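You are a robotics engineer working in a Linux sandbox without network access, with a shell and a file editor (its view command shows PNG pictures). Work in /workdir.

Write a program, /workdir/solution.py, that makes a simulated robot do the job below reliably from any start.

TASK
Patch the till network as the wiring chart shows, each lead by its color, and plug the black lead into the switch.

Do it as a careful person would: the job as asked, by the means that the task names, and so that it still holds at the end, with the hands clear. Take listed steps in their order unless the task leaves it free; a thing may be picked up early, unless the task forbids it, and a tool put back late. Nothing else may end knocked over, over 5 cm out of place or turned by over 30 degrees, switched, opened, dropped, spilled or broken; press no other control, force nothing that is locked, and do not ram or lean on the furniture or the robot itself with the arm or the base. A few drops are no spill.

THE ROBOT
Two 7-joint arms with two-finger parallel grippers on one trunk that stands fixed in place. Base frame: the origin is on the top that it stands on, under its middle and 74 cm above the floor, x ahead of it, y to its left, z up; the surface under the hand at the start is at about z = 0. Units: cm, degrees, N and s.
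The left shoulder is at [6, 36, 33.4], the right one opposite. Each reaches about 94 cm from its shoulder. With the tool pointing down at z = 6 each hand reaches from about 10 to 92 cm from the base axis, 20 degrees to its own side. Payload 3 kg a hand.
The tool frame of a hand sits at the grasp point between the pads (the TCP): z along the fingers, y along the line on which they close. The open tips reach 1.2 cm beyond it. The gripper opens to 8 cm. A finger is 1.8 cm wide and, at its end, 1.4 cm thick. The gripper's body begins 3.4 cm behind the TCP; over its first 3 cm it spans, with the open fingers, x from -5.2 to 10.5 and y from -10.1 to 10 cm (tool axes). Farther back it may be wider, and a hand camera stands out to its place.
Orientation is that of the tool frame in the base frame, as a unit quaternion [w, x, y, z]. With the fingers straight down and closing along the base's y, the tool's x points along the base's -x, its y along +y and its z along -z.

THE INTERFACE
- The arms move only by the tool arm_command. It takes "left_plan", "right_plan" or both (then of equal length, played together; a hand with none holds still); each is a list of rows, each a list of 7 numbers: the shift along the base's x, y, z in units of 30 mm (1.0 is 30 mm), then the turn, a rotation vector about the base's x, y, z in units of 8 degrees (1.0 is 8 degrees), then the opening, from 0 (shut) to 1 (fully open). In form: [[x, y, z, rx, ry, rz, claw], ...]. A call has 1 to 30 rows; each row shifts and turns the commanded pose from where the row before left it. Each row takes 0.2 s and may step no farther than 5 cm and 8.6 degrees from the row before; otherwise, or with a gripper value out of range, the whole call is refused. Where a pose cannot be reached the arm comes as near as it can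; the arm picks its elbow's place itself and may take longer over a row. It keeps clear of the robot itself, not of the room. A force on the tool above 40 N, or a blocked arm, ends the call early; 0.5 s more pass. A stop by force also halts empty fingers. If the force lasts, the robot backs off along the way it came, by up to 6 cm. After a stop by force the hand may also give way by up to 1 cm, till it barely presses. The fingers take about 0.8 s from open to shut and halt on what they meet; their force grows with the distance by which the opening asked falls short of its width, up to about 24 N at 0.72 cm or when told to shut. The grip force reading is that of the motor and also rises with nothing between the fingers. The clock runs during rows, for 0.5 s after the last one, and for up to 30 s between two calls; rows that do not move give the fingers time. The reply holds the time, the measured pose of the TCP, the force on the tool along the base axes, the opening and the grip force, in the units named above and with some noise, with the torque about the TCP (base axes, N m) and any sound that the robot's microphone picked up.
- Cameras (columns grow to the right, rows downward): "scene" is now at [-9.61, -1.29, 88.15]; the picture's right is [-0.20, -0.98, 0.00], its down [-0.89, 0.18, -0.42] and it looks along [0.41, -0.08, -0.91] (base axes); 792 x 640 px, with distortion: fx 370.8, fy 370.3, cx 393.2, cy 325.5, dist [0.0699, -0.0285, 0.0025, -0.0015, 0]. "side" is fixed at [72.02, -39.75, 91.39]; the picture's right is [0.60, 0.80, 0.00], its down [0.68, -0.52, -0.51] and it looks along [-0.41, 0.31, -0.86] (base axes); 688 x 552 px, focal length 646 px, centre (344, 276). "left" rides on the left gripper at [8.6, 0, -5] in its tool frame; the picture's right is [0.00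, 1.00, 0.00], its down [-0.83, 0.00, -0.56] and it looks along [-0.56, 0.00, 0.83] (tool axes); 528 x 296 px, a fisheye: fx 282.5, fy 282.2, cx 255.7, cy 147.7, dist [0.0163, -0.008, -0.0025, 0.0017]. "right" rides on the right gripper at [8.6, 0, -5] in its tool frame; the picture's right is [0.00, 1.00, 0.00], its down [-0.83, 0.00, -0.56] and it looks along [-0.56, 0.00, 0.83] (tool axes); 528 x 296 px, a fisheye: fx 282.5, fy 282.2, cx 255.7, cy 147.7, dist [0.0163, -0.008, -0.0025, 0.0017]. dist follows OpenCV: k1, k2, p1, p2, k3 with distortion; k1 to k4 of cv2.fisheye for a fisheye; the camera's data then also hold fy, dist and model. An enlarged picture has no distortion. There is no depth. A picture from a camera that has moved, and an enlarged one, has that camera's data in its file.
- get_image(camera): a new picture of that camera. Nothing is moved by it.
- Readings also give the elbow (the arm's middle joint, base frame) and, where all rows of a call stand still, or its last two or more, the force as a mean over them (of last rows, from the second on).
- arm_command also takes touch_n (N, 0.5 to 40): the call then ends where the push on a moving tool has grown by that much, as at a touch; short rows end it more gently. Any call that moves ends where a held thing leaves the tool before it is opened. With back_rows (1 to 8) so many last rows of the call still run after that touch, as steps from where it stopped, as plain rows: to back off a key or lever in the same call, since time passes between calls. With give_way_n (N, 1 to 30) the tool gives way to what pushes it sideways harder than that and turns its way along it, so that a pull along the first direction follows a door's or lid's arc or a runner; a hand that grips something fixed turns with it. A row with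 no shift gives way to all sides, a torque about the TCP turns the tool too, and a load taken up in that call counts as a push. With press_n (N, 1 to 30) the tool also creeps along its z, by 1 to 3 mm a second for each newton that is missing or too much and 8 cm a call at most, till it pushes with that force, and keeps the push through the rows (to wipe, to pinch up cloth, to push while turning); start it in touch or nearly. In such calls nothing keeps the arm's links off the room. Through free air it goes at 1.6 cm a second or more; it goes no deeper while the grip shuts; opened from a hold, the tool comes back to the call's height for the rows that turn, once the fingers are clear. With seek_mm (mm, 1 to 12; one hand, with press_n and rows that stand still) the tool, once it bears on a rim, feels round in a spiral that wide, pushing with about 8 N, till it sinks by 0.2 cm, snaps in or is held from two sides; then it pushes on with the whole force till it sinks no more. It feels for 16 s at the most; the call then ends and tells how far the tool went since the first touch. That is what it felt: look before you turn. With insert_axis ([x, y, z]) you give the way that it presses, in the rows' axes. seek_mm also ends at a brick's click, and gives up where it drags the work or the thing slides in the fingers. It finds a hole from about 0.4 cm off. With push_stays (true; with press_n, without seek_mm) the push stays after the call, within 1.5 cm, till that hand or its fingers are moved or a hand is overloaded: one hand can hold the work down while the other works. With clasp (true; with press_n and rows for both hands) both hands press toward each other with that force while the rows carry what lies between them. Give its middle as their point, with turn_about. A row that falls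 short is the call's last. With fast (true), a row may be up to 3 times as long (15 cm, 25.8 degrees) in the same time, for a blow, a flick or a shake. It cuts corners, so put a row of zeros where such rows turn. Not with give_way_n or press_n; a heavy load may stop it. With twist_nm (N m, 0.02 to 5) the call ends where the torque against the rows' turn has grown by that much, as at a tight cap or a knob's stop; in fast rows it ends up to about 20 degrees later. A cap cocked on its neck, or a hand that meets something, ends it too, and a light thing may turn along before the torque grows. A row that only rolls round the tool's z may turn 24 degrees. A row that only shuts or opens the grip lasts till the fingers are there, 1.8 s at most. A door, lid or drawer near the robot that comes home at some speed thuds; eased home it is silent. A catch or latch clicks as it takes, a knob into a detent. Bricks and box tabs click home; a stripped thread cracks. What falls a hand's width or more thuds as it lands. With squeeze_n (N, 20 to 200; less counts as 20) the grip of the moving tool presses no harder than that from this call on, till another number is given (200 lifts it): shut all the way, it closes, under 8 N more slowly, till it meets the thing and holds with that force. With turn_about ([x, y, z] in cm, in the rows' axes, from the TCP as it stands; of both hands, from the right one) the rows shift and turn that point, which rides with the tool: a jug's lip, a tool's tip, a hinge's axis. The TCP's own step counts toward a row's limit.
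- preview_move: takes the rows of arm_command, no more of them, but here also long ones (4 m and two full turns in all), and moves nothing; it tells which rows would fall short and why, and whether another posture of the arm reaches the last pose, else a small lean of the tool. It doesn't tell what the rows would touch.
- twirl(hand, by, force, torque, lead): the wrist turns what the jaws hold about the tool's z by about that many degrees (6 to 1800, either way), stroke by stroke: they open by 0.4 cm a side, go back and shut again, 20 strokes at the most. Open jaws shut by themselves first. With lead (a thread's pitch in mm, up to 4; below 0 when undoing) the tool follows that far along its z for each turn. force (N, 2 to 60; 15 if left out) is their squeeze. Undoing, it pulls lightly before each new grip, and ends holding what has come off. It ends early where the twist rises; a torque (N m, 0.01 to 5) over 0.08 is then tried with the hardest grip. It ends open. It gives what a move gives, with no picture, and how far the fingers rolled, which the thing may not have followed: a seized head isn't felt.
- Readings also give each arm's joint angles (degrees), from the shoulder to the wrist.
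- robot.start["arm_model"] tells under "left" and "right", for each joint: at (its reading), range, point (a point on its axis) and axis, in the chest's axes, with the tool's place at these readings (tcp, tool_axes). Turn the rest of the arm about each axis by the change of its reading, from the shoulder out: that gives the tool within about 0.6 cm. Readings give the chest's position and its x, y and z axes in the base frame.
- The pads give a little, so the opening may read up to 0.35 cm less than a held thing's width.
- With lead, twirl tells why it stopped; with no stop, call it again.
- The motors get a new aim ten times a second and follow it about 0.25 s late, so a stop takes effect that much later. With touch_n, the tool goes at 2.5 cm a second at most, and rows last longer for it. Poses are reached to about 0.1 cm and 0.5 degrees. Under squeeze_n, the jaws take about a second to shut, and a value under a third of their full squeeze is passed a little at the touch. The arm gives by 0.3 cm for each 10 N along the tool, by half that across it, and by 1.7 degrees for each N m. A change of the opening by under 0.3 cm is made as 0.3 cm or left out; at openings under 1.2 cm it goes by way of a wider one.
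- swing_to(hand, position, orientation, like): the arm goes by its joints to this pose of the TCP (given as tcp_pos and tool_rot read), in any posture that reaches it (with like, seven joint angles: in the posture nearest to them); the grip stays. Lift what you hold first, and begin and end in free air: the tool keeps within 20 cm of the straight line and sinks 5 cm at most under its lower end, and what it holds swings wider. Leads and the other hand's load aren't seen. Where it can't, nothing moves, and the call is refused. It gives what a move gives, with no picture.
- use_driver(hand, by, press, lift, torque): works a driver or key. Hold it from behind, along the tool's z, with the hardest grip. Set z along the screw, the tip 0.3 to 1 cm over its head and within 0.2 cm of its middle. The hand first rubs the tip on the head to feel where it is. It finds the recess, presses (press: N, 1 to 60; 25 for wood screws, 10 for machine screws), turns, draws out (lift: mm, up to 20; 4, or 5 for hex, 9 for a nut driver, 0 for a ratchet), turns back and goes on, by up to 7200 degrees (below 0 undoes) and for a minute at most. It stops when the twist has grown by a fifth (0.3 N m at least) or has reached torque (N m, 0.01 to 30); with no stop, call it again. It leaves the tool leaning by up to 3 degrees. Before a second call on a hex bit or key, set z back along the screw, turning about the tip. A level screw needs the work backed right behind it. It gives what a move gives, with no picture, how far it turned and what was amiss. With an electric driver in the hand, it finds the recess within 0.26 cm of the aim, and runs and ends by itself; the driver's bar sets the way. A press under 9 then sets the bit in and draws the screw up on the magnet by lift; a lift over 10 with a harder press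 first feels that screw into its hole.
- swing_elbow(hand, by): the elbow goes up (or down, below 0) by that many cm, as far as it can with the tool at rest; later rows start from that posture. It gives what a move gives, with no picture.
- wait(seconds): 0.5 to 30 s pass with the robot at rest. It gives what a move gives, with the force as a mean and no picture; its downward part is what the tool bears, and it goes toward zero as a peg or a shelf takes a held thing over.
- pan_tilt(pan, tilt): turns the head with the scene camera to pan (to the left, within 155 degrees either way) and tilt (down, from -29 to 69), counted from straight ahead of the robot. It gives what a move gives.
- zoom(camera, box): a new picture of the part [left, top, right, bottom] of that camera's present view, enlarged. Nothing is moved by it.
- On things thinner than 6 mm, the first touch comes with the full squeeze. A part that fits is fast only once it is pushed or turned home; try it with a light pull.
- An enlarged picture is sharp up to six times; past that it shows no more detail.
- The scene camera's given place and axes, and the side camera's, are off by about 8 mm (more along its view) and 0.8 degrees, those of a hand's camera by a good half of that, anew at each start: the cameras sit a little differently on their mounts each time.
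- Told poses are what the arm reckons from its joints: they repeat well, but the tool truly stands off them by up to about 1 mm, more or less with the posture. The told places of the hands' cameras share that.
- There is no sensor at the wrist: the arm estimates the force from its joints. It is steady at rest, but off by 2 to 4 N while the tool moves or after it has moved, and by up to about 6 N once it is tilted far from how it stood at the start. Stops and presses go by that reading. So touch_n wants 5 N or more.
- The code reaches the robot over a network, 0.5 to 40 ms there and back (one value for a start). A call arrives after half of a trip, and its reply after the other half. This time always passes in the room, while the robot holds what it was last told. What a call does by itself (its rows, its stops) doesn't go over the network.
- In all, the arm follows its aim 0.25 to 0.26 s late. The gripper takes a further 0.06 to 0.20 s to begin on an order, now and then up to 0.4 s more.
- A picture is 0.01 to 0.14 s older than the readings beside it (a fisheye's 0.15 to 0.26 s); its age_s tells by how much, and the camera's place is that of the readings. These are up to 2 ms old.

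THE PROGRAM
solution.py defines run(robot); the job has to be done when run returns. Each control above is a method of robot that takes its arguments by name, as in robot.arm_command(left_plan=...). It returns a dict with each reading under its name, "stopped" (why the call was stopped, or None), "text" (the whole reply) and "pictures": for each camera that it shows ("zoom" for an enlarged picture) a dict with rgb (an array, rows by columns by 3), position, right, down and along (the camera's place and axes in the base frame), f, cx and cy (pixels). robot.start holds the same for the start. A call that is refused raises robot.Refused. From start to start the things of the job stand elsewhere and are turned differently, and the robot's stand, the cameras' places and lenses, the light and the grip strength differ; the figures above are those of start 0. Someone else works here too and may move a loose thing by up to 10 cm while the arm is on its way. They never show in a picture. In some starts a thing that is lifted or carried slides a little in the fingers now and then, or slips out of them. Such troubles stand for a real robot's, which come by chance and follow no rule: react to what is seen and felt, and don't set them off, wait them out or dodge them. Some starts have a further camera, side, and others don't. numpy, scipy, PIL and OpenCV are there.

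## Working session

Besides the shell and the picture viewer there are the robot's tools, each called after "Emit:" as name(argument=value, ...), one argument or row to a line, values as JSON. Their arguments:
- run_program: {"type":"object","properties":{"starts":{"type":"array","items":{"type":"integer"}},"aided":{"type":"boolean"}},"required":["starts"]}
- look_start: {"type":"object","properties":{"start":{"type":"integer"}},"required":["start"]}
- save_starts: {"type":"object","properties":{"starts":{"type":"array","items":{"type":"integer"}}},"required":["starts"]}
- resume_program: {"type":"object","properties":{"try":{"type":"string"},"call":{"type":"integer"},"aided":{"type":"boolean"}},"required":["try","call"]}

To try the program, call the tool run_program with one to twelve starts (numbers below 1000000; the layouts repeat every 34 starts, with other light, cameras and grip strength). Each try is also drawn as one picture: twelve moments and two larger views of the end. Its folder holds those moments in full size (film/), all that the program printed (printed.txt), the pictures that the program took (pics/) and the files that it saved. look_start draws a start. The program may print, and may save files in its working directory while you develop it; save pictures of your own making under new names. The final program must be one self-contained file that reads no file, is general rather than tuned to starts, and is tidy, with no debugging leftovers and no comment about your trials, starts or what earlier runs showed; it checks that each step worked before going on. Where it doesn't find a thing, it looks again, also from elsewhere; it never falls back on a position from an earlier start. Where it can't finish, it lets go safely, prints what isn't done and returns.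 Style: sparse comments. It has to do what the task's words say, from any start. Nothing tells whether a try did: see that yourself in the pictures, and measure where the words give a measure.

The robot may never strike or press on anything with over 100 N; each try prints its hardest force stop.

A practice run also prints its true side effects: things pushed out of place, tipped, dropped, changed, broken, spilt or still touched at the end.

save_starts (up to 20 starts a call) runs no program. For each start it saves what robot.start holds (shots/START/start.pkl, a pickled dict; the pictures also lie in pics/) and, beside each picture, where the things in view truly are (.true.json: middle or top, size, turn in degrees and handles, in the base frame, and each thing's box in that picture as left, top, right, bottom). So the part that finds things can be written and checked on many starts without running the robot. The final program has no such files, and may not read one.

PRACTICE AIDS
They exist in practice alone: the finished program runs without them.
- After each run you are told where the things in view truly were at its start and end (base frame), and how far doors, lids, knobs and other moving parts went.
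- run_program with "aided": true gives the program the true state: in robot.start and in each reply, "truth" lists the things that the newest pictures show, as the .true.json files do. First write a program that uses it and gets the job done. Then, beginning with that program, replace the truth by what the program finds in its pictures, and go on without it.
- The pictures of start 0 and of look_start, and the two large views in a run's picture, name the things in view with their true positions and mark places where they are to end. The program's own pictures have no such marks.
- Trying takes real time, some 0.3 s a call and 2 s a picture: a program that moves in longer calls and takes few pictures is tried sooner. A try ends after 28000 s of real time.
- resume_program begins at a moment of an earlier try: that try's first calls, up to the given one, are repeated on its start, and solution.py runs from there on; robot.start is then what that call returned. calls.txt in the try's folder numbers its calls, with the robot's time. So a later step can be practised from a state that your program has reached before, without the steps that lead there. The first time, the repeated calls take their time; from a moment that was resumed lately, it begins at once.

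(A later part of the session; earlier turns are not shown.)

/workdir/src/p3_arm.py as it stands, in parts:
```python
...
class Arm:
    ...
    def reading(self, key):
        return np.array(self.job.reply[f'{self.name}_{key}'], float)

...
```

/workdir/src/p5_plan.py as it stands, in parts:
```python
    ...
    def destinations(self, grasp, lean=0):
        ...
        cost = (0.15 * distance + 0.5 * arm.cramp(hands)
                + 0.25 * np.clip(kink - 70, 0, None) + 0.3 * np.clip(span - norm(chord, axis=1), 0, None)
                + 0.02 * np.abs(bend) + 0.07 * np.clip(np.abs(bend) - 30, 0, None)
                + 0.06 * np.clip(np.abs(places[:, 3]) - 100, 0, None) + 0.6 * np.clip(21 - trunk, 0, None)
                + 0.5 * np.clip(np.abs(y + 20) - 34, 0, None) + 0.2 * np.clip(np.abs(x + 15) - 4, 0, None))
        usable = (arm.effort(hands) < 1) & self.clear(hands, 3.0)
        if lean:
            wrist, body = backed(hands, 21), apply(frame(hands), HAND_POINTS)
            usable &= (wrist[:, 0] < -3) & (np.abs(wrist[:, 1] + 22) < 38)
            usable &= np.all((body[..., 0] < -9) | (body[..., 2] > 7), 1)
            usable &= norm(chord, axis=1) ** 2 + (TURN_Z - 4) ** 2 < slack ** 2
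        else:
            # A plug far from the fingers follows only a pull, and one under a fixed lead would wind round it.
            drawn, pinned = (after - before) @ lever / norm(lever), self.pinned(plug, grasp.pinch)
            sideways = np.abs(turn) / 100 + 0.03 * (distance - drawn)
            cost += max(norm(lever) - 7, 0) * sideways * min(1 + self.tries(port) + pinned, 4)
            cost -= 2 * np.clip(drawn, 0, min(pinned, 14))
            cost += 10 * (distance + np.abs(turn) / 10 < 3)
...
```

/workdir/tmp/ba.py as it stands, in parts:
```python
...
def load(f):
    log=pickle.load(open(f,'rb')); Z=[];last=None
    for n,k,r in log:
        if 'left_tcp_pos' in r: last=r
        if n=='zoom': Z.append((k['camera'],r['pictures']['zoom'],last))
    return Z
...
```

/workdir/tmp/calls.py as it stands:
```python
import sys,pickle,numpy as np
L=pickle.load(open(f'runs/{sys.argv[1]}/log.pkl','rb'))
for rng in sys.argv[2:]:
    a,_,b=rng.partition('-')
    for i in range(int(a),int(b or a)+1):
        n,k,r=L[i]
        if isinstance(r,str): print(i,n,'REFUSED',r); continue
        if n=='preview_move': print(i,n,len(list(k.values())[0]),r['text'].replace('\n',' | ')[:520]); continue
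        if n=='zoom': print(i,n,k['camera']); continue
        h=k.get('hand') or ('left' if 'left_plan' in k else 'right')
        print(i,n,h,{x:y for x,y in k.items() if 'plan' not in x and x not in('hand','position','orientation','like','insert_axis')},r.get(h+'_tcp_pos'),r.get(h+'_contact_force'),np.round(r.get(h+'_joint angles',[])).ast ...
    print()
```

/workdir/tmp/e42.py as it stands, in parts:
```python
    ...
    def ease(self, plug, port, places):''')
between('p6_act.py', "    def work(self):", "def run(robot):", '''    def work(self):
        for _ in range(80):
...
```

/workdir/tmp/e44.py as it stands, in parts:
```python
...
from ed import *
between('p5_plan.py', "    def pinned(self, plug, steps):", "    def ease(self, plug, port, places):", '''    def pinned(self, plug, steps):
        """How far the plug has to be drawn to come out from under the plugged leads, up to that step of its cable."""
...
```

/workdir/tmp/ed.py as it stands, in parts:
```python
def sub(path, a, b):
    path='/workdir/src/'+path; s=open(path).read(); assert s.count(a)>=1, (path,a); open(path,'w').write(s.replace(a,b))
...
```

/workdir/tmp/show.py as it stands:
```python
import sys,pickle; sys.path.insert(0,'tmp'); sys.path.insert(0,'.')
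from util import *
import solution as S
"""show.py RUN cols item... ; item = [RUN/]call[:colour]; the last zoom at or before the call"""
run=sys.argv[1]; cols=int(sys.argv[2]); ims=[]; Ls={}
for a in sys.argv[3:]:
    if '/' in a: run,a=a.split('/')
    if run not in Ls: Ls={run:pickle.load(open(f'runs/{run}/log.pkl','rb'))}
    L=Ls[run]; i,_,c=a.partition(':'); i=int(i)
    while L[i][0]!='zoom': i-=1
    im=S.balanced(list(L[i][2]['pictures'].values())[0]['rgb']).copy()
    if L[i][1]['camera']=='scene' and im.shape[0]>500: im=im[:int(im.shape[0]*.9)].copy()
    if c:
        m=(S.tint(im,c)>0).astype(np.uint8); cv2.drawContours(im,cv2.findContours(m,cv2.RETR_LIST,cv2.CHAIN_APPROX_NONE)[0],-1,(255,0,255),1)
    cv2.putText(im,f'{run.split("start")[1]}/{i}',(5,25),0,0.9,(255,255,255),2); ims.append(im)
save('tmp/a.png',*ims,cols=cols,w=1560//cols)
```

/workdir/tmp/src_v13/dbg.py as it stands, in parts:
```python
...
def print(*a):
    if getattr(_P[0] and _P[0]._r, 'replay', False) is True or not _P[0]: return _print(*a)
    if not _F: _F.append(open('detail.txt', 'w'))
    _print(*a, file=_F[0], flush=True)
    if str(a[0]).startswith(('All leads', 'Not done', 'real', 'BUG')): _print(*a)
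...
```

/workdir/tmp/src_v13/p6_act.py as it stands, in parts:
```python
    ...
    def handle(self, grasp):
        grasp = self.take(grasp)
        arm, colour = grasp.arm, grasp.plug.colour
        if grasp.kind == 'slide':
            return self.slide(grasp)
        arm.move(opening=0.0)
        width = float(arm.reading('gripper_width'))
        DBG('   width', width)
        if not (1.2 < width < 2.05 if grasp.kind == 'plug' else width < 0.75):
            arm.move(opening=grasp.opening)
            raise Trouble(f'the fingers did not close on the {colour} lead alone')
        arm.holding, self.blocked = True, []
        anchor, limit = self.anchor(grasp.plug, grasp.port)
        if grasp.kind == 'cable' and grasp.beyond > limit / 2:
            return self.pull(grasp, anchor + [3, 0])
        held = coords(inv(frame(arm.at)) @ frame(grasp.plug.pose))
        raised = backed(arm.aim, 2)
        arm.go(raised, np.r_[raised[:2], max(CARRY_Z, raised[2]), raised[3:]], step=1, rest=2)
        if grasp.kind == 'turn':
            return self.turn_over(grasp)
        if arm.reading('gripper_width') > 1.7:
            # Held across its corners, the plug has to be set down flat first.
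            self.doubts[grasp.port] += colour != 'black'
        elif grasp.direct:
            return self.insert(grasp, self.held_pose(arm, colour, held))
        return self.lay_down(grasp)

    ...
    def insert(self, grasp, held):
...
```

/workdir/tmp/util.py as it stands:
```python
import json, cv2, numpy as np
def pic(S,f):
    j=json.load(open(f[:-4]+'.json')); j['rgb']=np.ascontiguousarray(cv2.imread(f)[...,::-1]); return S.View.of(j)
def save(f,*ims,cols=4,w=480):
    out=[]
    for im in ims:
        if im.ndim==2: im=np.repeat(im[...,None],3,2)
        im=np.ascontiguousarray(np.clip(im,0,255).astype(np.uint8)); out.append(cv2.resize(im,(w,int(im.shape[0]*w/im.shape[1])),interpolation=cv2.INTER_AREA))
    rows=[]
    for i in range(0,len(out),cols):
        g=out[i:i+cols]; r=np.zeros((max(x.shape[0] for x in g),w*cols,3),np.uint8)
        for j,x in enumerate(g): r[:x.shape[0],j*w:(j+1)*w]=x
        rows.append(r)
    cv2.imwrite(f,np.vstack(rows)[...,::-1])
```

```bash
cd /workdir && python3 tmp/calls.py 040_start1050 152-163 | cut -c1-260; sed -n 68,84p runs/040_start1050/detail.txt | cut -c1-240; python3 tmp/calls.py 040_start1051 208-225 | cut -c1-260; sed -n 106,124p runs/040_start1051/detail.txt | cut -c1-240
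```

```text
152 zoom right
153 preview_move 4 every row is in reach
154 arm_command right {} [18.22, 15.55, 7.26] [0.2, 0.9, -0.2] [74, 24, 2, 131, -2, 26, -28] None
155 zoom right
156 preview_move 3 every row is in reach
157 arm_command right {} [18.22, 15.58, 4.3] [-1.0, 0.2, -0.4] [74, 28, 2, 130, -3, 22, -28] None
158 arm_command right {'touch_n': 12} [18.21, 15.56, 1.26] [-0.9, 0.7, 0.1] [74, 33, 2, 128, -4, 19, -27] stopped in row 7 (right hand): the force on the tool passed its limit at 40 N (the readings are from after the stop); the commanded pose is now the me
159 arm_command right {'touch_n': 12} [18.21, 15.57, 1.25] [-0.8, -0.2, 2.7] [74, 33, 2, 128, -4, 19, -27] None
160 arm_command right {} [18.19, 15.61, 1.25] [-1.9, 1.0, 3.5] [74, 33, 2, 128, -4, 19, -28] None
161 arm_command right {} [18.19, 15.56, 6.45] [-0.7, 0.6, -1.1] [73, 25, 3, 131, -4, 25, -28] None
162 preview_move 13 every row is in reach
163 arm_command right {'touch_n': 15.0} [16.81, -2.92, 6.43] [-1.4, 0.5, -0.6] [66, 7, 5, 164, -4, 9, -32] None

[142 243s]    push {'press_n': 27, 'seek_mm': 3} ['the left tool went since the first touch: [0.87, 0.02, 0.04]'] [ -1.63 -32.72   4.06  -0.27  -0.     0.69] [-0.8  0.3  1.3]
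[142 243s]    depth 1.336 pitch 0 True [ 1.84  0.01  0.03 -0.29 -0.66  0.27] [-0.8  0.3  1.3] []
[143 244s] plugged {2, 6, 7} home {2, 6, 7}
[147 261s]    option 9.7 yellow 0 [-23.66   2.38  87.67] cable right [-21.36 -16.48   1.26 105.67   0.     0.  ] 2.0 False
[147 261s]    option 11.0 green 1 [-14.64  -8.11  92.17] plug right [-14.58  -9.71   1.33  92.17   0.     0.  ] 3.0 True
[147 261s]    option 27.9 green 4 [-20.41 -56.3  -87.22] plug left [-20.5  -54.56   1.51 -87.22  14.     0.  ] 3.0 True
[147 261s] DO yellow 0 cable right [-21. -16.   1. 106.   0.   0.] False
[153 270s]    plan cable [-21.3  -16.47   1.26 106.81   0.     0.  ] 2.0 9.744
[156 272s]    plan cable [-21.31 -16.47   1.26 106.81   0.     0.  ] 2.0 9.719
   # 158 stopped in row 7 (right hand): the force on the tool passed its limit at 40 N (the readings are from after the []
[159 277s]    down [-0.01 -0.01 -0.  ] [-0.8 -0.2  2.7]
[160 278s]    width 0.33
[161 280s] destinations 0 200 [-25. -16.  88.] 12.4 0.78
[169 298s]    snagged [np.float64(0.0), np.float64(0.0), np.float64(0.0)] [-22.76 -35.04  11.   106.95  -0.16   0.02] [-1.   0.1 -1.1]
[169 298s] plugged {2, 6, 7} home {2, 6, 7}
[173 313s]    option 2.3 yellow 0 [-31.58 -14.44  86.67] plug right [-31.67 -16.09   1.43  86.67   7.     0.  ] 3.0 True
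[173 313s]    option 11.0 green 1 [-14.65  -8.12  92.29] plug right [-14.59  -9.72   1.33  92.29   0.     0.  ] 3.0 True
208 arm_command left {'touch_n': 12} [27.62, -2.87, 1.91] [0.4, 1.1, 0.7] [59, 24, 1, 145, -2, 11, -2] None
209 arm_command left {} [27.6, -2.85, 1.97] [0.0, 0.9, 2.0] [59, 24, 1, 145, -2, 11, -2] None
210 arm_command left {} [27.6, -2.78, 6.44] [-0.6, 0.4, -0.5] [58, 16, 2, 147, -2, 17, -2] None
211 zoom left
212 preview_move 15 every row is in reach
213 arm_command left {'touch_n': 15.0} [32.74, -5.57, 6.51] [-0.2, 2.6, -0.7] [105, 28, -39, 142, 26, 10, 45] None
214 arm_command left {} [32.92, -5.58, 4.55] [-0.6, 2.1, 0.9] [89, 28, -26, 137, 32, 19, 34] None
215 zoom left
216 arm_command left {} [35.52, -5.71, 4.56] [-0.2, 1.0, 0.4] [86, 29, -27, 133, 34, 21, 30] None
217 arm_command left {} [35.91, -5.84, 4.67] [-0.6, 1.1, -0.2] [85, 29, -26, 133, 34, 22, 28] None
218 arm_command left {'press_n': 27, 'seek_mm': 3} [36.51, -5.92, 4.72] [-9.8, -4.0, 3.0] [84, 29, -25, 132, 34, 22, 27] None
219 arm_command left {} [36.01, -5.67, 4.71] [-7.2, 4.9, 5.3] [84, 29, -26, 133, 34, 21, 29] stopped in row 3 (left hand): the force on the tool passed its limit at 61 N (the readings are from after the stop); the commanded pose is now the mea
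220 arm_command left {'touch_n': 15.0} [26.63, -5.81, 4.66] [1.4, 1.4, 0.0] [94, 24, -25, 141, 32, 19, 39] None
221 arm_command left {'touch_n': 10} [26.72, -5.91, 2.18] [1.1, 1.2, 2.7] [90, 28, -20, 140, 36, 16, 36] stopped in row 7 (left hand): the force on the tool changed by as much as was asked; the commanded pose now lies on the row's line, as far along as th
222 arm_command left {} [26.64, -5.77, 2.19] [0.5, 0.4, 0.8] [90, 28, -20, 140, 36, 16, 36] None
223 arm_command left {'touch_n': 10} [26.66, -5.75, 3.46] [-0.5, 0.5, -1.2] [92, 26, -22, 141, 34, 17, 37] None
224 arm_command left {} [26.66, -5.76, 3.46] [-0.6, 0.5, -1.2] [92, 26, -22, 141, 34, 17, 37] None
225 arm_command left {'touch_n': 10} [26.6, -5.75, 10.94] [0.3, 0.0, -1.4] [101, 13, -35, 144, 18, 26, 49] None

[197 362s] DO yellow 6 plug left [-12. -30.   2. -62.   0.   0.] True
[202 370s]    fit [-11.1  -31.6    0.66 -64.32  -0.08  -2.89] 0.63 1 []
[203 370s]    plan plug [-11.8  -30.15   1.85 -64.32   0.     0.  ] 3.0 1.549
[205 372s]    fit [-11.11 -31.54   0.72 -64.58  -2.13  -3.79] 0.83 2 []
[206 372s]    plan plug [-11.8  -30.1    1.93 -64.58   0.     0.  ] 3.0 1.4
[208 375s]    down [ 0.02  0.02 -0.03] [0.4 1.1 0.7]
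[209 381s]    width 1.7
[211 383s]    held [ 1.66  0.12 -1.23  0.57 -2.39  1.29] 0.901 1.7 []
[215 388s]    held [ 1.68  0.28 -1.27  1.4  -1.62  1.65] 0.922 1.7 []
[218 409s]    push {'press_n': 27, 'seek_mm': 3} ['the left tool went since the first touch: [-0.22, -0.08, 0.09]'] [ -2.89 -33.12   4.72  -2.14   1.3   -2.04] [-9.8 -4.   3. ]
[218 409s]    depth 0.12 pitch 0 False [ 0.62 -0.1   0.09 -0.78 -0.36 -0.43] [-9.8 -4.   3. ] []
   # 219 stopped in row 3 (left hand): the force on the tool passed its limit at 61 N (the readings are from after the  []
the left arm did not arrive (stopped in row 3 (left hand): the force on the tool passed its limit at 61 N (the readings are from after the stop); the commanded pose is now the measured one); looking again
   # 221 stopped in row 7 (left hand): the force on the tool changed by as much as was asked []
[226 423s]    snagged [np.float64(0.0), np.float64(0.0), np.float64(0.0)] [-12.8  -32.96  10.94  -1.82   0.24  -0.45] [ 0.3  0.  -1.4]
[226 423s] plugged {0, 2, 7} home {0, 2, 7}
[230 438s]    option 6.6 yellow 6 [ -9.78 -35.31 -45.83] plug left [-10.89 -34.17   1.33 -45.83   0.     0.  ] 3.0 True
[230 438s]    option 23.0 green 1 [-23.46  -2.59  85.83] plug right [-23.52  -4.39   1.75  85.83  14.     5.  ] 3.0 True
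[230 438s]    option 30.6 green 4 [-25.97 -51.75 -90.95] plug left [-25.78 -49.9    1.94 -90.95  14.    -9.  ] 3.0 True
```

```bash
cd /workdir && python3 tmp/show.py 040_start1051 2 205 211 215 226 && python3 - <<E
import pickle
L=pickle.load(open('runs/040_start1051/log.pkl','rb'))
for i in (218,219): print(L[i][2]['text'])
E
```

```text
time_s: 408.6
left_tcp_pos: [36.51, -5.92, 4.72]
left_tool_rot: [0.011, 0.019, 1.0, -0.018]
left_contact_force: [-9.8, -4.0, 3.0]
left_mean force: [-8.46, -3.64, 2.66]
left_torque: [-0.09, 0.17, 0.0]
left_gripper_width: 1.63
left_grasp_force: 36.7
left_joint angles: [83.5, 29.4, -25.4, 132.1, 33.9, 22.0, 27.4]
left_elbow: [12.0, 14.53, 57.31]
right_tcp_pos: [35.71, -62.75, 38.0]
right_tool_rot: [-0.001, 0.358, 0.934, -0.001]
right_contact_force: [-0.2, -1.9, -0.7]
right_mean force: [-0.19, -1.95, -0.57]
right_torque: [0.35, 0.02, -0.02]
right_gripper_width: 5.03
right_grasp_force: 0.1
right_joint angles: [-40.6, -27.9, -1.2, 139.5, -0.7, 68.5, 0.6]
right_elbow: [0.2, -31.19, 65.19]
left joints allow a turn about the tool's z of: [300.0, -110.0]
the left tool went since the first touch: [-0.22, -0.08, 0.09]
chest position: [-0.0, -0.02, 33.41]
chest axes: [[1.0, 0.0, 0.0], [0.0, 1.0, 0.0], [0.0, 0.0, 1.0]]
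head pan, tilt: [0.1, 62.0]
time_s: 409.9
left_tcp_pos: [36.01, -5.67, 4.71]
left_tool_rot: [0.013, 0.014, 1.0, -0.015]
left_contact_force: [-7.2, 4.9, 5.3]
left_torque: [0.02, 0.13, 0.11]
left_gripper_width: 1.39
left_grasp_force: 36.9
left_joint angles: [84.5, 29.0, -25.8, 133.1, 33.6, 21.3, 28.7]
left_elbow: [11.69, 14.6, 57.42]
right_tcp_pos: [35.71, -62.75, 38.0]
right_tool_rot: [-0.001, 0.358, 0.934, -0.001]
right_contact_force: [0.0, -2.1, -0.6]
right_torque: [0.31, 0.03, -0.1]
right_gripper_width: 5.03
right_grasp_force: 0.1
right_joint angles: [-40.6, -27.9, -1.2, 139.5, -0.7, 68.5, 0.6]
right_elbow: [0.2, -31.19, 65.19]
left joints allow a turn about the tool's z of: [300.0, -110.0]
chest position: [-0.0, -0.02, 33.41]
chest axes: [[1.0, 0.0, 0.0001], [0.0, 1.0, 0.0], [-0.0001, 0.0, 1.0]]
head pan, tilt: [0.1, 62.0]
stops so far: 1, the hardest at 61 N
stopped in row 3 (left hand): the force on the tool passed its limit at 61 N (the readings are from after the stop); the commanded pose is now the measured one
```

View /workdir/tmp/a.png

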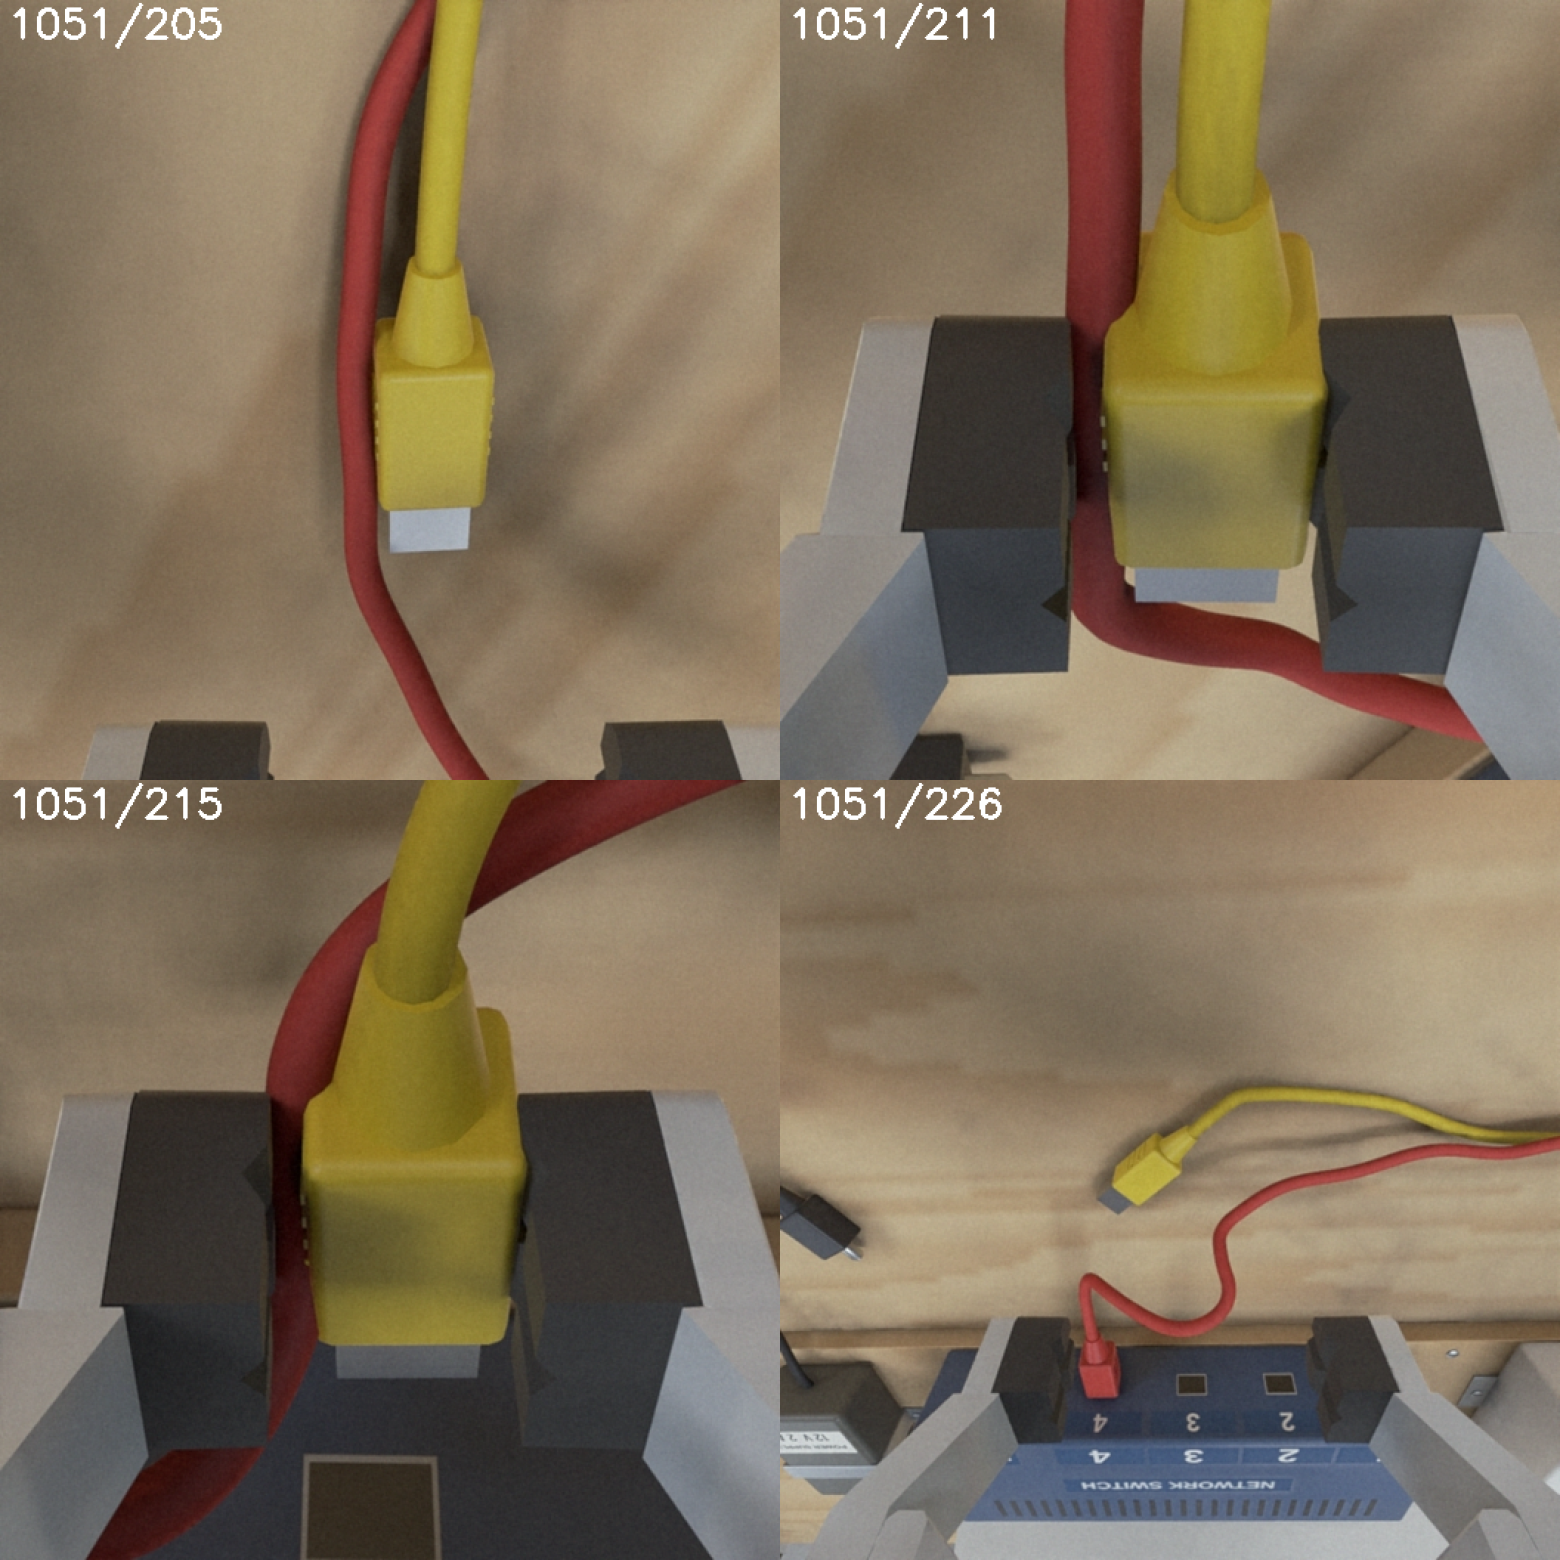

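```bash
cd /workdir && python3 - <<'E'
import glob,re,collections
rows=[]
for f in sorted(glob.glob('runs/03[0-9]_*/detail.txt')+glob.glob('runs/040_*/detail.txt')):
    L=open(f).read().split('\n')
    col=None
    for i,l in enumerate(L):
        m=re.search(r'DO (\w+) (\d) (\w+)',l)
        if m: col=m.group(1); first=True
        m=re.search(r'^\[(\d+) \S+ +held \[(.*?)\] ([\d.]+) ([\d.]+)',l)
        if m and first:
            first=False
            # outcome
            out=''
            for l2 in L[i+1:]:
                if 'DO ' in l2 or 'plugged {' in l2: break
                d=re.search(r'depth ([-\d.]+) pitch \S+ (\w+)',l2)
                if d: out+=f' {float(d.group(1)):.1f}{d.group(2)[0]}'
            rows.append((float(m.group(4)),col,f.split('/')[1],m.group(1),m.group(2),out))
print(len(rows))
for c in ('black','patch'):
    r=[x for x in rows if (x[1]=='black')==(c=='black')]
    print(c,sorted(collections.Counter(round(x[0]*20)/20 for x in r).items()))
for x in sorted(rows):
    if x[0]>1.55: print(x)
E
```

```text
446
black [(1.4, 35), (1.45, 27)]
patch [(1.35, 2), (1.4, 176), (1.45, 200), (1.5, 3), (1.55, 1), (1.6, 1), (1.7, 1)]
(1.56, 'green', '040_start129', '362', ' 1.65 -0.03 -1.16  0.78  0.29  0.5 ', ' 1.5T')
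(1.62, 'green', '034_start41', '1101', ' 1.87  0.04  0.1   0.01  4.58 11.82', '')
(1.7, 'yellow', '040_start1051', '211', ' 1.66  0.12 -1.23  0.57 -2.39  1.29', ' 0.1F')
```

```bash
cd /workdir && python3 - <<'E'
import sys
sys.path.insert(0,'tmp')
from ed import *
sub('p6_act.py',"""        if arm.reading('gripper_width') > 1.7:
            # Held across its corners, the plug has to be set down flat first.
""","""        if arm.reading('gripper_width') > 1.6:
            # Held across its corners or together with a cable, the plug has to be set down first.
""")
sub('p5_plan.py',"""            usable &= (wrist[:, 0] < -3) & (np.abs(wrist[:, 1] + 22) < 38)
""","""            usable &= (wrist[:, 0] < -3) & (np.abs(wrist[:, 1] + 22) < 38) & (trunk > 15)
""")
E
cat src/p1_base.py
```

```text
"""Patches the till network as its wiring chart shows, then plugs the black lead into the switch.

Poses are [x, y, z, yaw, pitch, roll] in cm and degrees. Unless named otherwise they are in the
board's frame: origin on the bench under the TILL port, x into the boxes, y to the left, z up.
A plug's frame sits where its nose leaves its body, x along the nose. A hand's frame sits at the
TCP, x away from its camera, z up its fingers.
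"""
from collections import Counter
from dataclasses import dataclass, replace
from itertools import product

import cv2
import numpy as np
from numpy.linalg import inv, norm
from scipy import ndimage as ndi
from scipy.optimize import least_squares
from scipy.spatial import cKDTree
from scipy.spatial.transform import Rotation

PATCH_COLOURS = ('yellow', 'green', 'red')
COLOURS = PATCH_COLOURS + ('black',)
PORT_NAMES = ('TILL', 'PRINTER', 'CAMERA', 'SPARE', 'PORT 1', 'PORT 2', 'PORT 3', 'PORT 4', 'POWER')
PORTS = np.array([[0.0, -y, 3.4] for y in (0, 4.4, 8.8, 13.2, 24.4, 28.6, 32.8, 37.0, 42.8)])
OUTLETS, SWITCH, POWER = range(0, 4), range(4, 9), 8
BOX_TOP, BOX_DEPTH, SWITCH_WIDTH, SWITCH_MIDDLE = 6.0, 8.9, 23.9, -33.65
CHART_FOOT, CHART_SLOPE = 12.6, 55.0

# Solid things as x range, y range and height: the board, the outlets, the switch, the supply, the chart.
SOLIDS = [(-0.1, 11, -58, 5.8, 1.2), (0, 8.9, -16.2, 2.8, 6), (0, 8.9, -45.6, -21.7, 6),
          (1.3, 9.6, -55.1, -50.2, 5), (12, 35, -70, 25, 27)]
SUPPLY_EXIT, BLACK_LENGTH, PATCH_LENGTH = np.array([0.9, -52.5, 2.5]), 36.0, 49.5
BODY, TAIL, PATCH_NOSE, BLACK_NOSE, CABLE, FLAT = 2.48, -3.73, 1.3, 1.0, 0.5, 0.3
GRIP_X, CARRY_Z, CLEAR_Z, TURN_Z, CARRY_PITCH, SNAG = -1.6, 6.5, 11.0, 18.0, 12.0, 15.0

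# Hand camera zooms in degrees: to the right of its axis, below it, and the width.
WIDE, NEAR, DOWN, CLOSE = (0, 0, 81), (0, 0, 59), (0, -12, 61), (0, 0, 41)
PARK_REACH, PARK_AZIMUTH, PARK_Z, TRAVEL_Z = 40.0, 42.0, 38.0, 33.0
WOOD, GLARE = (0.13, 0.2), 0.1
FLIP = np.diag([-1.0, 1.0, -1.0])


class Trouble(Exception):
    """A step did not work."""


# ---------------------------------------------------------------- geometry

def wrap(angle):
    return (angle + 180.0) % 360.0 - 180.0


def heading(angle):
    angle = np.radians(angle)
    return np.stack([np.cos(angle), np.sin(angle)], -1)


def bearing(v):
    return np.degrees(np.arctan2(v[..., 1], v[..., 0]))


def pose(x=0.0, y=0.0, z=0.0, yaw=0.0, pitch=0.0, roll=0.0):
    return np.stack(np.broadcast_arrays(x, y, z, yaw, pitch, roll), -1).astype(float)


def frame(v):
    """The 4x4 matrix of a pose, or of each in an array of poses."""
    T = np.zeros(v.shape[:-1] + (4, 4))
    angles = (v[..., 3:] * [1, -1, 1]).reshape(-1, 3)
    T[..., :3, :3] = Rotation.from_euler('ZYX', angles, degrees=True).as_matrix().reshape(T[..., :3, :3].shape)
    T[..., :3, 3], T[..., 3, 3] = v[..., :3], 1.0
    return T


def coords(T, near_yaw=0.0):
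    yaw, dip, roll = Rotation.from_matrix(T[:3, :3]).as_euler('ZYX', degrees=True)
    return np.r_[T[:3, 3], near_yaw + wrap(yaw - near_yaw), -dip, roll]


def apply(T, points):
    shift = T[..., None, :3, 3] if T.ndim > 2 else T[:3, 3]
    return np.asarray(points) @ np.swapaxes(T[..., :3, :3], -1, -2) + shift


def backed(v, distance):
    """The hand's pose drawn back along its fingers."""
    return np.concatenate([v[..., :3] + distance * frame(v)[..., :3, 2], v[..., 3:]], -1)


def grid(xs, ys, zs):
    return np.stack(np.meshgrid(xs, ys, zs, indexing='ij'), -1).astype(float)


def combinations(*options):
    return [axis.ravel() for axis in np.meshgrid(*options, indexing='ij')]


def block(xs, ys, zs):
    return grid(xs, ys, zs).reshape(-1, 3)


def sub_peak(values):
    i = int(np.clip(np.argmax(values), 1, len(values) - 2))
    bend = values[i - 1] - 2 * values[i] + values[i + 1]
    return i + (np.clip(0.5 * (values[i - 1] - values[i + 1]) / bend, -1, 1) if bend < 0 else 0)


# ---------------------------------------------------------------- pictures

@dataclass
class View:
    rgb: np.ndarray
    f: float
    centre: np.ndarray
    T: np.ndarray

    @classmethod
    def of(cls, picture):
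        T = np.eye(4)
        u, _, v = np.linalg.svd(np.array([picture['right'], picture['down'], picture['along']], float).T)
        T[:3, :3], T[:3, 3] = u @ v, picture['position']
        return cls(balanced(picture['rgb']), picture['f'], np.array([picture['cx'], picture['cy']]), T)

    def placed(self, T):
        return View(self.rgb, self.f, self.centre, T)

    def above_fingers(self):
        """The part of a hand's picture that the fingers do not reach into."""
        return View(self.rgb[:int(self.centre[1] + 0.3 * self.f)], self.f, self.centre, self.T)

    def project(self, points):
        local = (points - self.T[:3, 3]) @ self.T[:3, :3]
        return self.f * local[..., :2] / np.maximum(local[..., 2:], 1e-3) + self.centre

    def behind(self, point, z):
        """Where the line of sight through the point comes down to that height."""
        ray = point - self.T[:3, 3]
        return point[:2] + ray[:2] * (z - point[2]) / ray[2]

    def scale(self, point):
        """Pixels per cm at that point."""
        return self.f / ((point - self.T[:3, 3]) @ self.T[:3, 2])

    def shows(self, pixels, margin=2):
        return np.all((pixels > margin) & (pixels < np.array(self.rgb.shape[1::-1]) - 1 - margin), -1)

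    def sample(self, points):
        """The picture at a 2-D grid of points, and where it has them in view."""
        pixels = np.clip(self.project(points), -9, 9999).astype(np.float32)
        image = cv2.remap(self.rgb, pixels[..., 0], pixels[..., 1], cv2.INTER_LINEAR,
                          borderMode=cv2.BORDER_REPLICATE)
        return image, self.shows(pixels)


def balanced(rgb):
    """The picture without its camera's colour cast, judged by its warmest large area, the bench's wood."""
    log = np.log(cv2.blur(rgb, (5, 5))[::4, ::4].reshape(-1, 3) + 8.0)
    casts = -np.diff(log) - WOOD
    casts = casts[np.all(np.abs(casts) < 0.2, 1) & (log[:, 0] > 4.3)]
    if len(casts) < 0.1 * len(log):
        return rgb
    warm, gold = np.median(casts[np.abs(casts.sum(1) - np.percentile(casts.sum(1), 85)) < 0.08], 0)
    return np.clip((rgb + 8.0) * np.exp([-warm, 0, gold]) - 7.5, 0, 255).astype(np.uint8)


def tint(rgb, colour, shaded=False):
    """Positive where the picture has that colour."""
    smooth = cv2.GaussianBlur(rgb.astype(np.float32), (0, 0), 0.8)
    log = np.log(smooth + 8)
    warm, gold = log[..., 0] - log[..., 1], log[..., 1] - log[..., 2]
    if colour == 'red':
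        return np.minimum(warm - 0.42, warm - gold - 0.25)
    if colour == 'green':
        return 2 * np.minimum(-warm - 0.15, gold + 0.02)
    if colour == 'yellow':
        return np.minimum(gold - 1.5 * warm - 0.33, 2 * (warm + 0.1))
    if colour == 'blue':
        return np.minimum(-warm - gold - 0.3, -gold - 0.1)
    if colour == 'grey':
        return 0.22 - np.abs(warm) - np.abs(gold)
    wood = np.abs(warm + gold - sum(WOOD)) < 0.12
    darkness = (np.median(log[..., 0][wood]) if wood.any() else 5.0) - log.max(-1)
    # Where black plastic mirrors the light it is a bluish grey, hardly darker than the wood.
    least = 0.6 if shaded else np.interp(warm + gold, [-0.07, 0.1], [0.13, 0.4])
    return np.minimum(darkness - least, 0.205 + 0.07 * np.clip(darkness, 0, 1.6) - np.abs(warm) - np.abs(gold))


def blobs(mask):
    """The mask's connected parts as arrays of (row, column), largest first."""
    labels, _ = ndi.label(mask, np.ones((3, 3)))
    parts = [np.argwhere(labels[box] == n + 1) + [box[0].start, box[1].start]
             for n, box in enumerate(ndi.find_objects(labels))]
    return sorted(parts, key=len, reverse=True)


def find_board(view, around, reach, cell):
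    """The board's pose in the view's frame, from the outline of the blue switch's top."""
    steps = np.arange(-reach, reach, cell)
    points = grid(around[0] + steps, around[1] + steps, [BOX_TOP])[:, :, 0]
    image, seen = view.sample(points)
    gap = np.ones((int(1.2 / cell) | 1,) * 2, np.uint8)
    mask = cv2.morphologyEx(((tint(image, 'blue') > 0) & seen).astype(np.uint8), cv2.MORPH_CLOSE, gap)
    found = []
    for part in blobs(cv2.morphologyEx(mask, cv2.MORPH_OPEN, gap))[:6]:
        xy = points[part[:, 0], part[:, 1], :2]
        middle, size, angle = cv2.minAreaRect(xy.astype(np.float32))
        if not (21 < max(size) < 29 and 7.5 < min(size) < 15 and len(xy) * cell ** 2 > 0.7 * np.prod(size)):
            continue
        yaw = angle + (90 if size[0] > size[1] else 0)
        if heading(yaw) @ (middle - view.T[:2, 3]) < 0:
            yaw += 180
        ahead, left = heading(yaw), heading(yaw + 90)
        # The front and end faces are blue too, so only the back strip of the top is measured.
        back = np.percentile(xy @ ahead, 99) + 0.1
        ends = np.percentile((xy @ left)[xy @ ahead > back - 1.5], [1, 99])
        camera = view.T[:2, 3] @ left
        side = (ends.mean() if ends[0] < camera < ends[1] else
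                ends[0] + SWITCH_WIDTH / 2 - 0.2 if camera > ends[1] else ends[1] - SWITCH_WIDTH / 2 + 0.2)
        origin = (back - BOX_DEPTH) * ahead + (side - SWITCH_MIDDLE) * left
        found.append((norm(middle - view.T[:2, 3]), pose(*origin, 0, wrap(yaw))))
    return min(found, key=lambda item: item[0])[1] if found else None


def find_port(view, place, search, is_round):
    """Where the port's dark opening shows on the face, within `search` cm of `place`."""
    cell, run = 0.02, (9 if is_round else 35)
    half_w, half_h = (16, 16) if is_round else (32, 23)
    slack = 5 if search > 1 else 3
    edge_room = slack + 4
    spare = int(search / cell) + edge_room
    ys, zs = (-cell * np.arange(-n - spare, n + spare + 1) for n in (half_w, half_h))
    image, _ = view.sample(place + grid([0], ys, zs)[0].transpose(1, 0, 2))
    grey = np.log(image.mean(2) + 10)
    across = ndi.uniform_filter1d(ndi.gaussian_filter(grey, 1.5, order=(0, 1)), run, 0)
    down = ndi.uniform_filter1d(ndi.gaussian_filter(grey, 1.5, order=(1, 0)), run, 1)
    sides = [np.roll(ndi.maximum_filter1d(sign * edge, 2 * slack + 1, axis), -sign * half, axis)
             for edge, axis, half in ((across, 1, half_w), (down, 0, half_h)) for sign in (-1, 1)]
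    top, left = half_h + edge_room, half_w + edge_room
    score = ndi.gaussian_filter(np.min(sides, 0), 1.5)[top:-top, left:-left]
    if score.max() < 0.02:
        return None
    i, j = np.add(np.unravel_index(score.argmax(), score.shape), (top, left))

    def middle(line, at, half):
        starts = {sign: at + sign * half - edge_room for sign in (-1, 1)}
        return np.mean([n + sub_peak(sign * line[n:n + 2 * edge_room + 1]) for sign, n in starts.items()])

    found = place + [0, ys[0] - cell * middle(across[i], j, half_w), zs[0] - cell * middle(down[:, j], i, half_h)]
    return found if view.shows(view.project(found), 0.7 * view.scale(found)) else None


def read_chart(view):
    """Follows each coloured line of the chart's drawing to the two squares that it joins."""
    cell = 0.08
    up, across = np.arange(36, 8, -cell), np.arange(25, -65, -cell)
    run, rise = heading(CHART_SLOPE)
    points = np.stack(np.broadcast_arrays(CHART_FOOT + run * up[:, None], across, rise * up[:, None]), -1)
    image, seen = view.sample(points)
    panels = [p for p in blobs((tint(image, 'blue') > 0) & seen)[:4] if 12 < np.ptp(p[:, 1]) * cell < 20]
    if not panels:
        return None
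    panel = panels[0]
    top, bottom, width = panel[:, 0].min(), panel[:, 0].max(), np.ptp(panel[:, 1])
    first, last = max(int(panel[:, 1].min() - 1.15 * width), 0), panel[:, 1].max()
    drawing = image[top:int(bottom + 0.4 * width), first:last]
    tips = {}
    for colour in PATCH_COLOURS:
        line = [p for p in blobs(tint(drawing, colour) > 0) if len(p) > 60]
        if not line:
            return None
        line = np.concatenate(line)
        outlet_side = line[:, 1] < panel[:, 1].min() - first
        if outlet_side.all() or not outlet_side.any():
            return None
        tips[colour] = [p[p[:, 0] <= p[:, 0].min() + 3].mean(0) for p in (line[outlet_side], line[~outlet_side])]
    rows, columns = np.concatenate(list(tips.values())).T
    every = np.arange(drawing.shape[1])
    level = np.polyval(np.polyfit(columns, rows, 1), every) - 0.022 * width
    profile = ndi.map_coordinates(drawing[..., 2].astype(float), [level, every], order=1)
    dark = profile < 0.7 * np.median(image[panel[:, 0], panel[:, 1], 2])
    squares = np.array(sorted(p[:, 1].mean() for p in blobs(dark[None]) if len(p) > 0.05 * width))
    if len(squares) != len(PORTS):
        return None
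    wiring = {colour: [int(np.abs(squares - tip[1]).argmin()) for tip in ends] for colour, ends in tips.items()}
    used = sum(wiring.values(), [])
    fits = np.abs(squares[used] - columns).max() < 0.04 * width and len(set(used) - {POWER}) == len(used)
    return wiring if fits and all(a in OUTLETS and b in SWITCH for a, b in wiring.values()) else None
```

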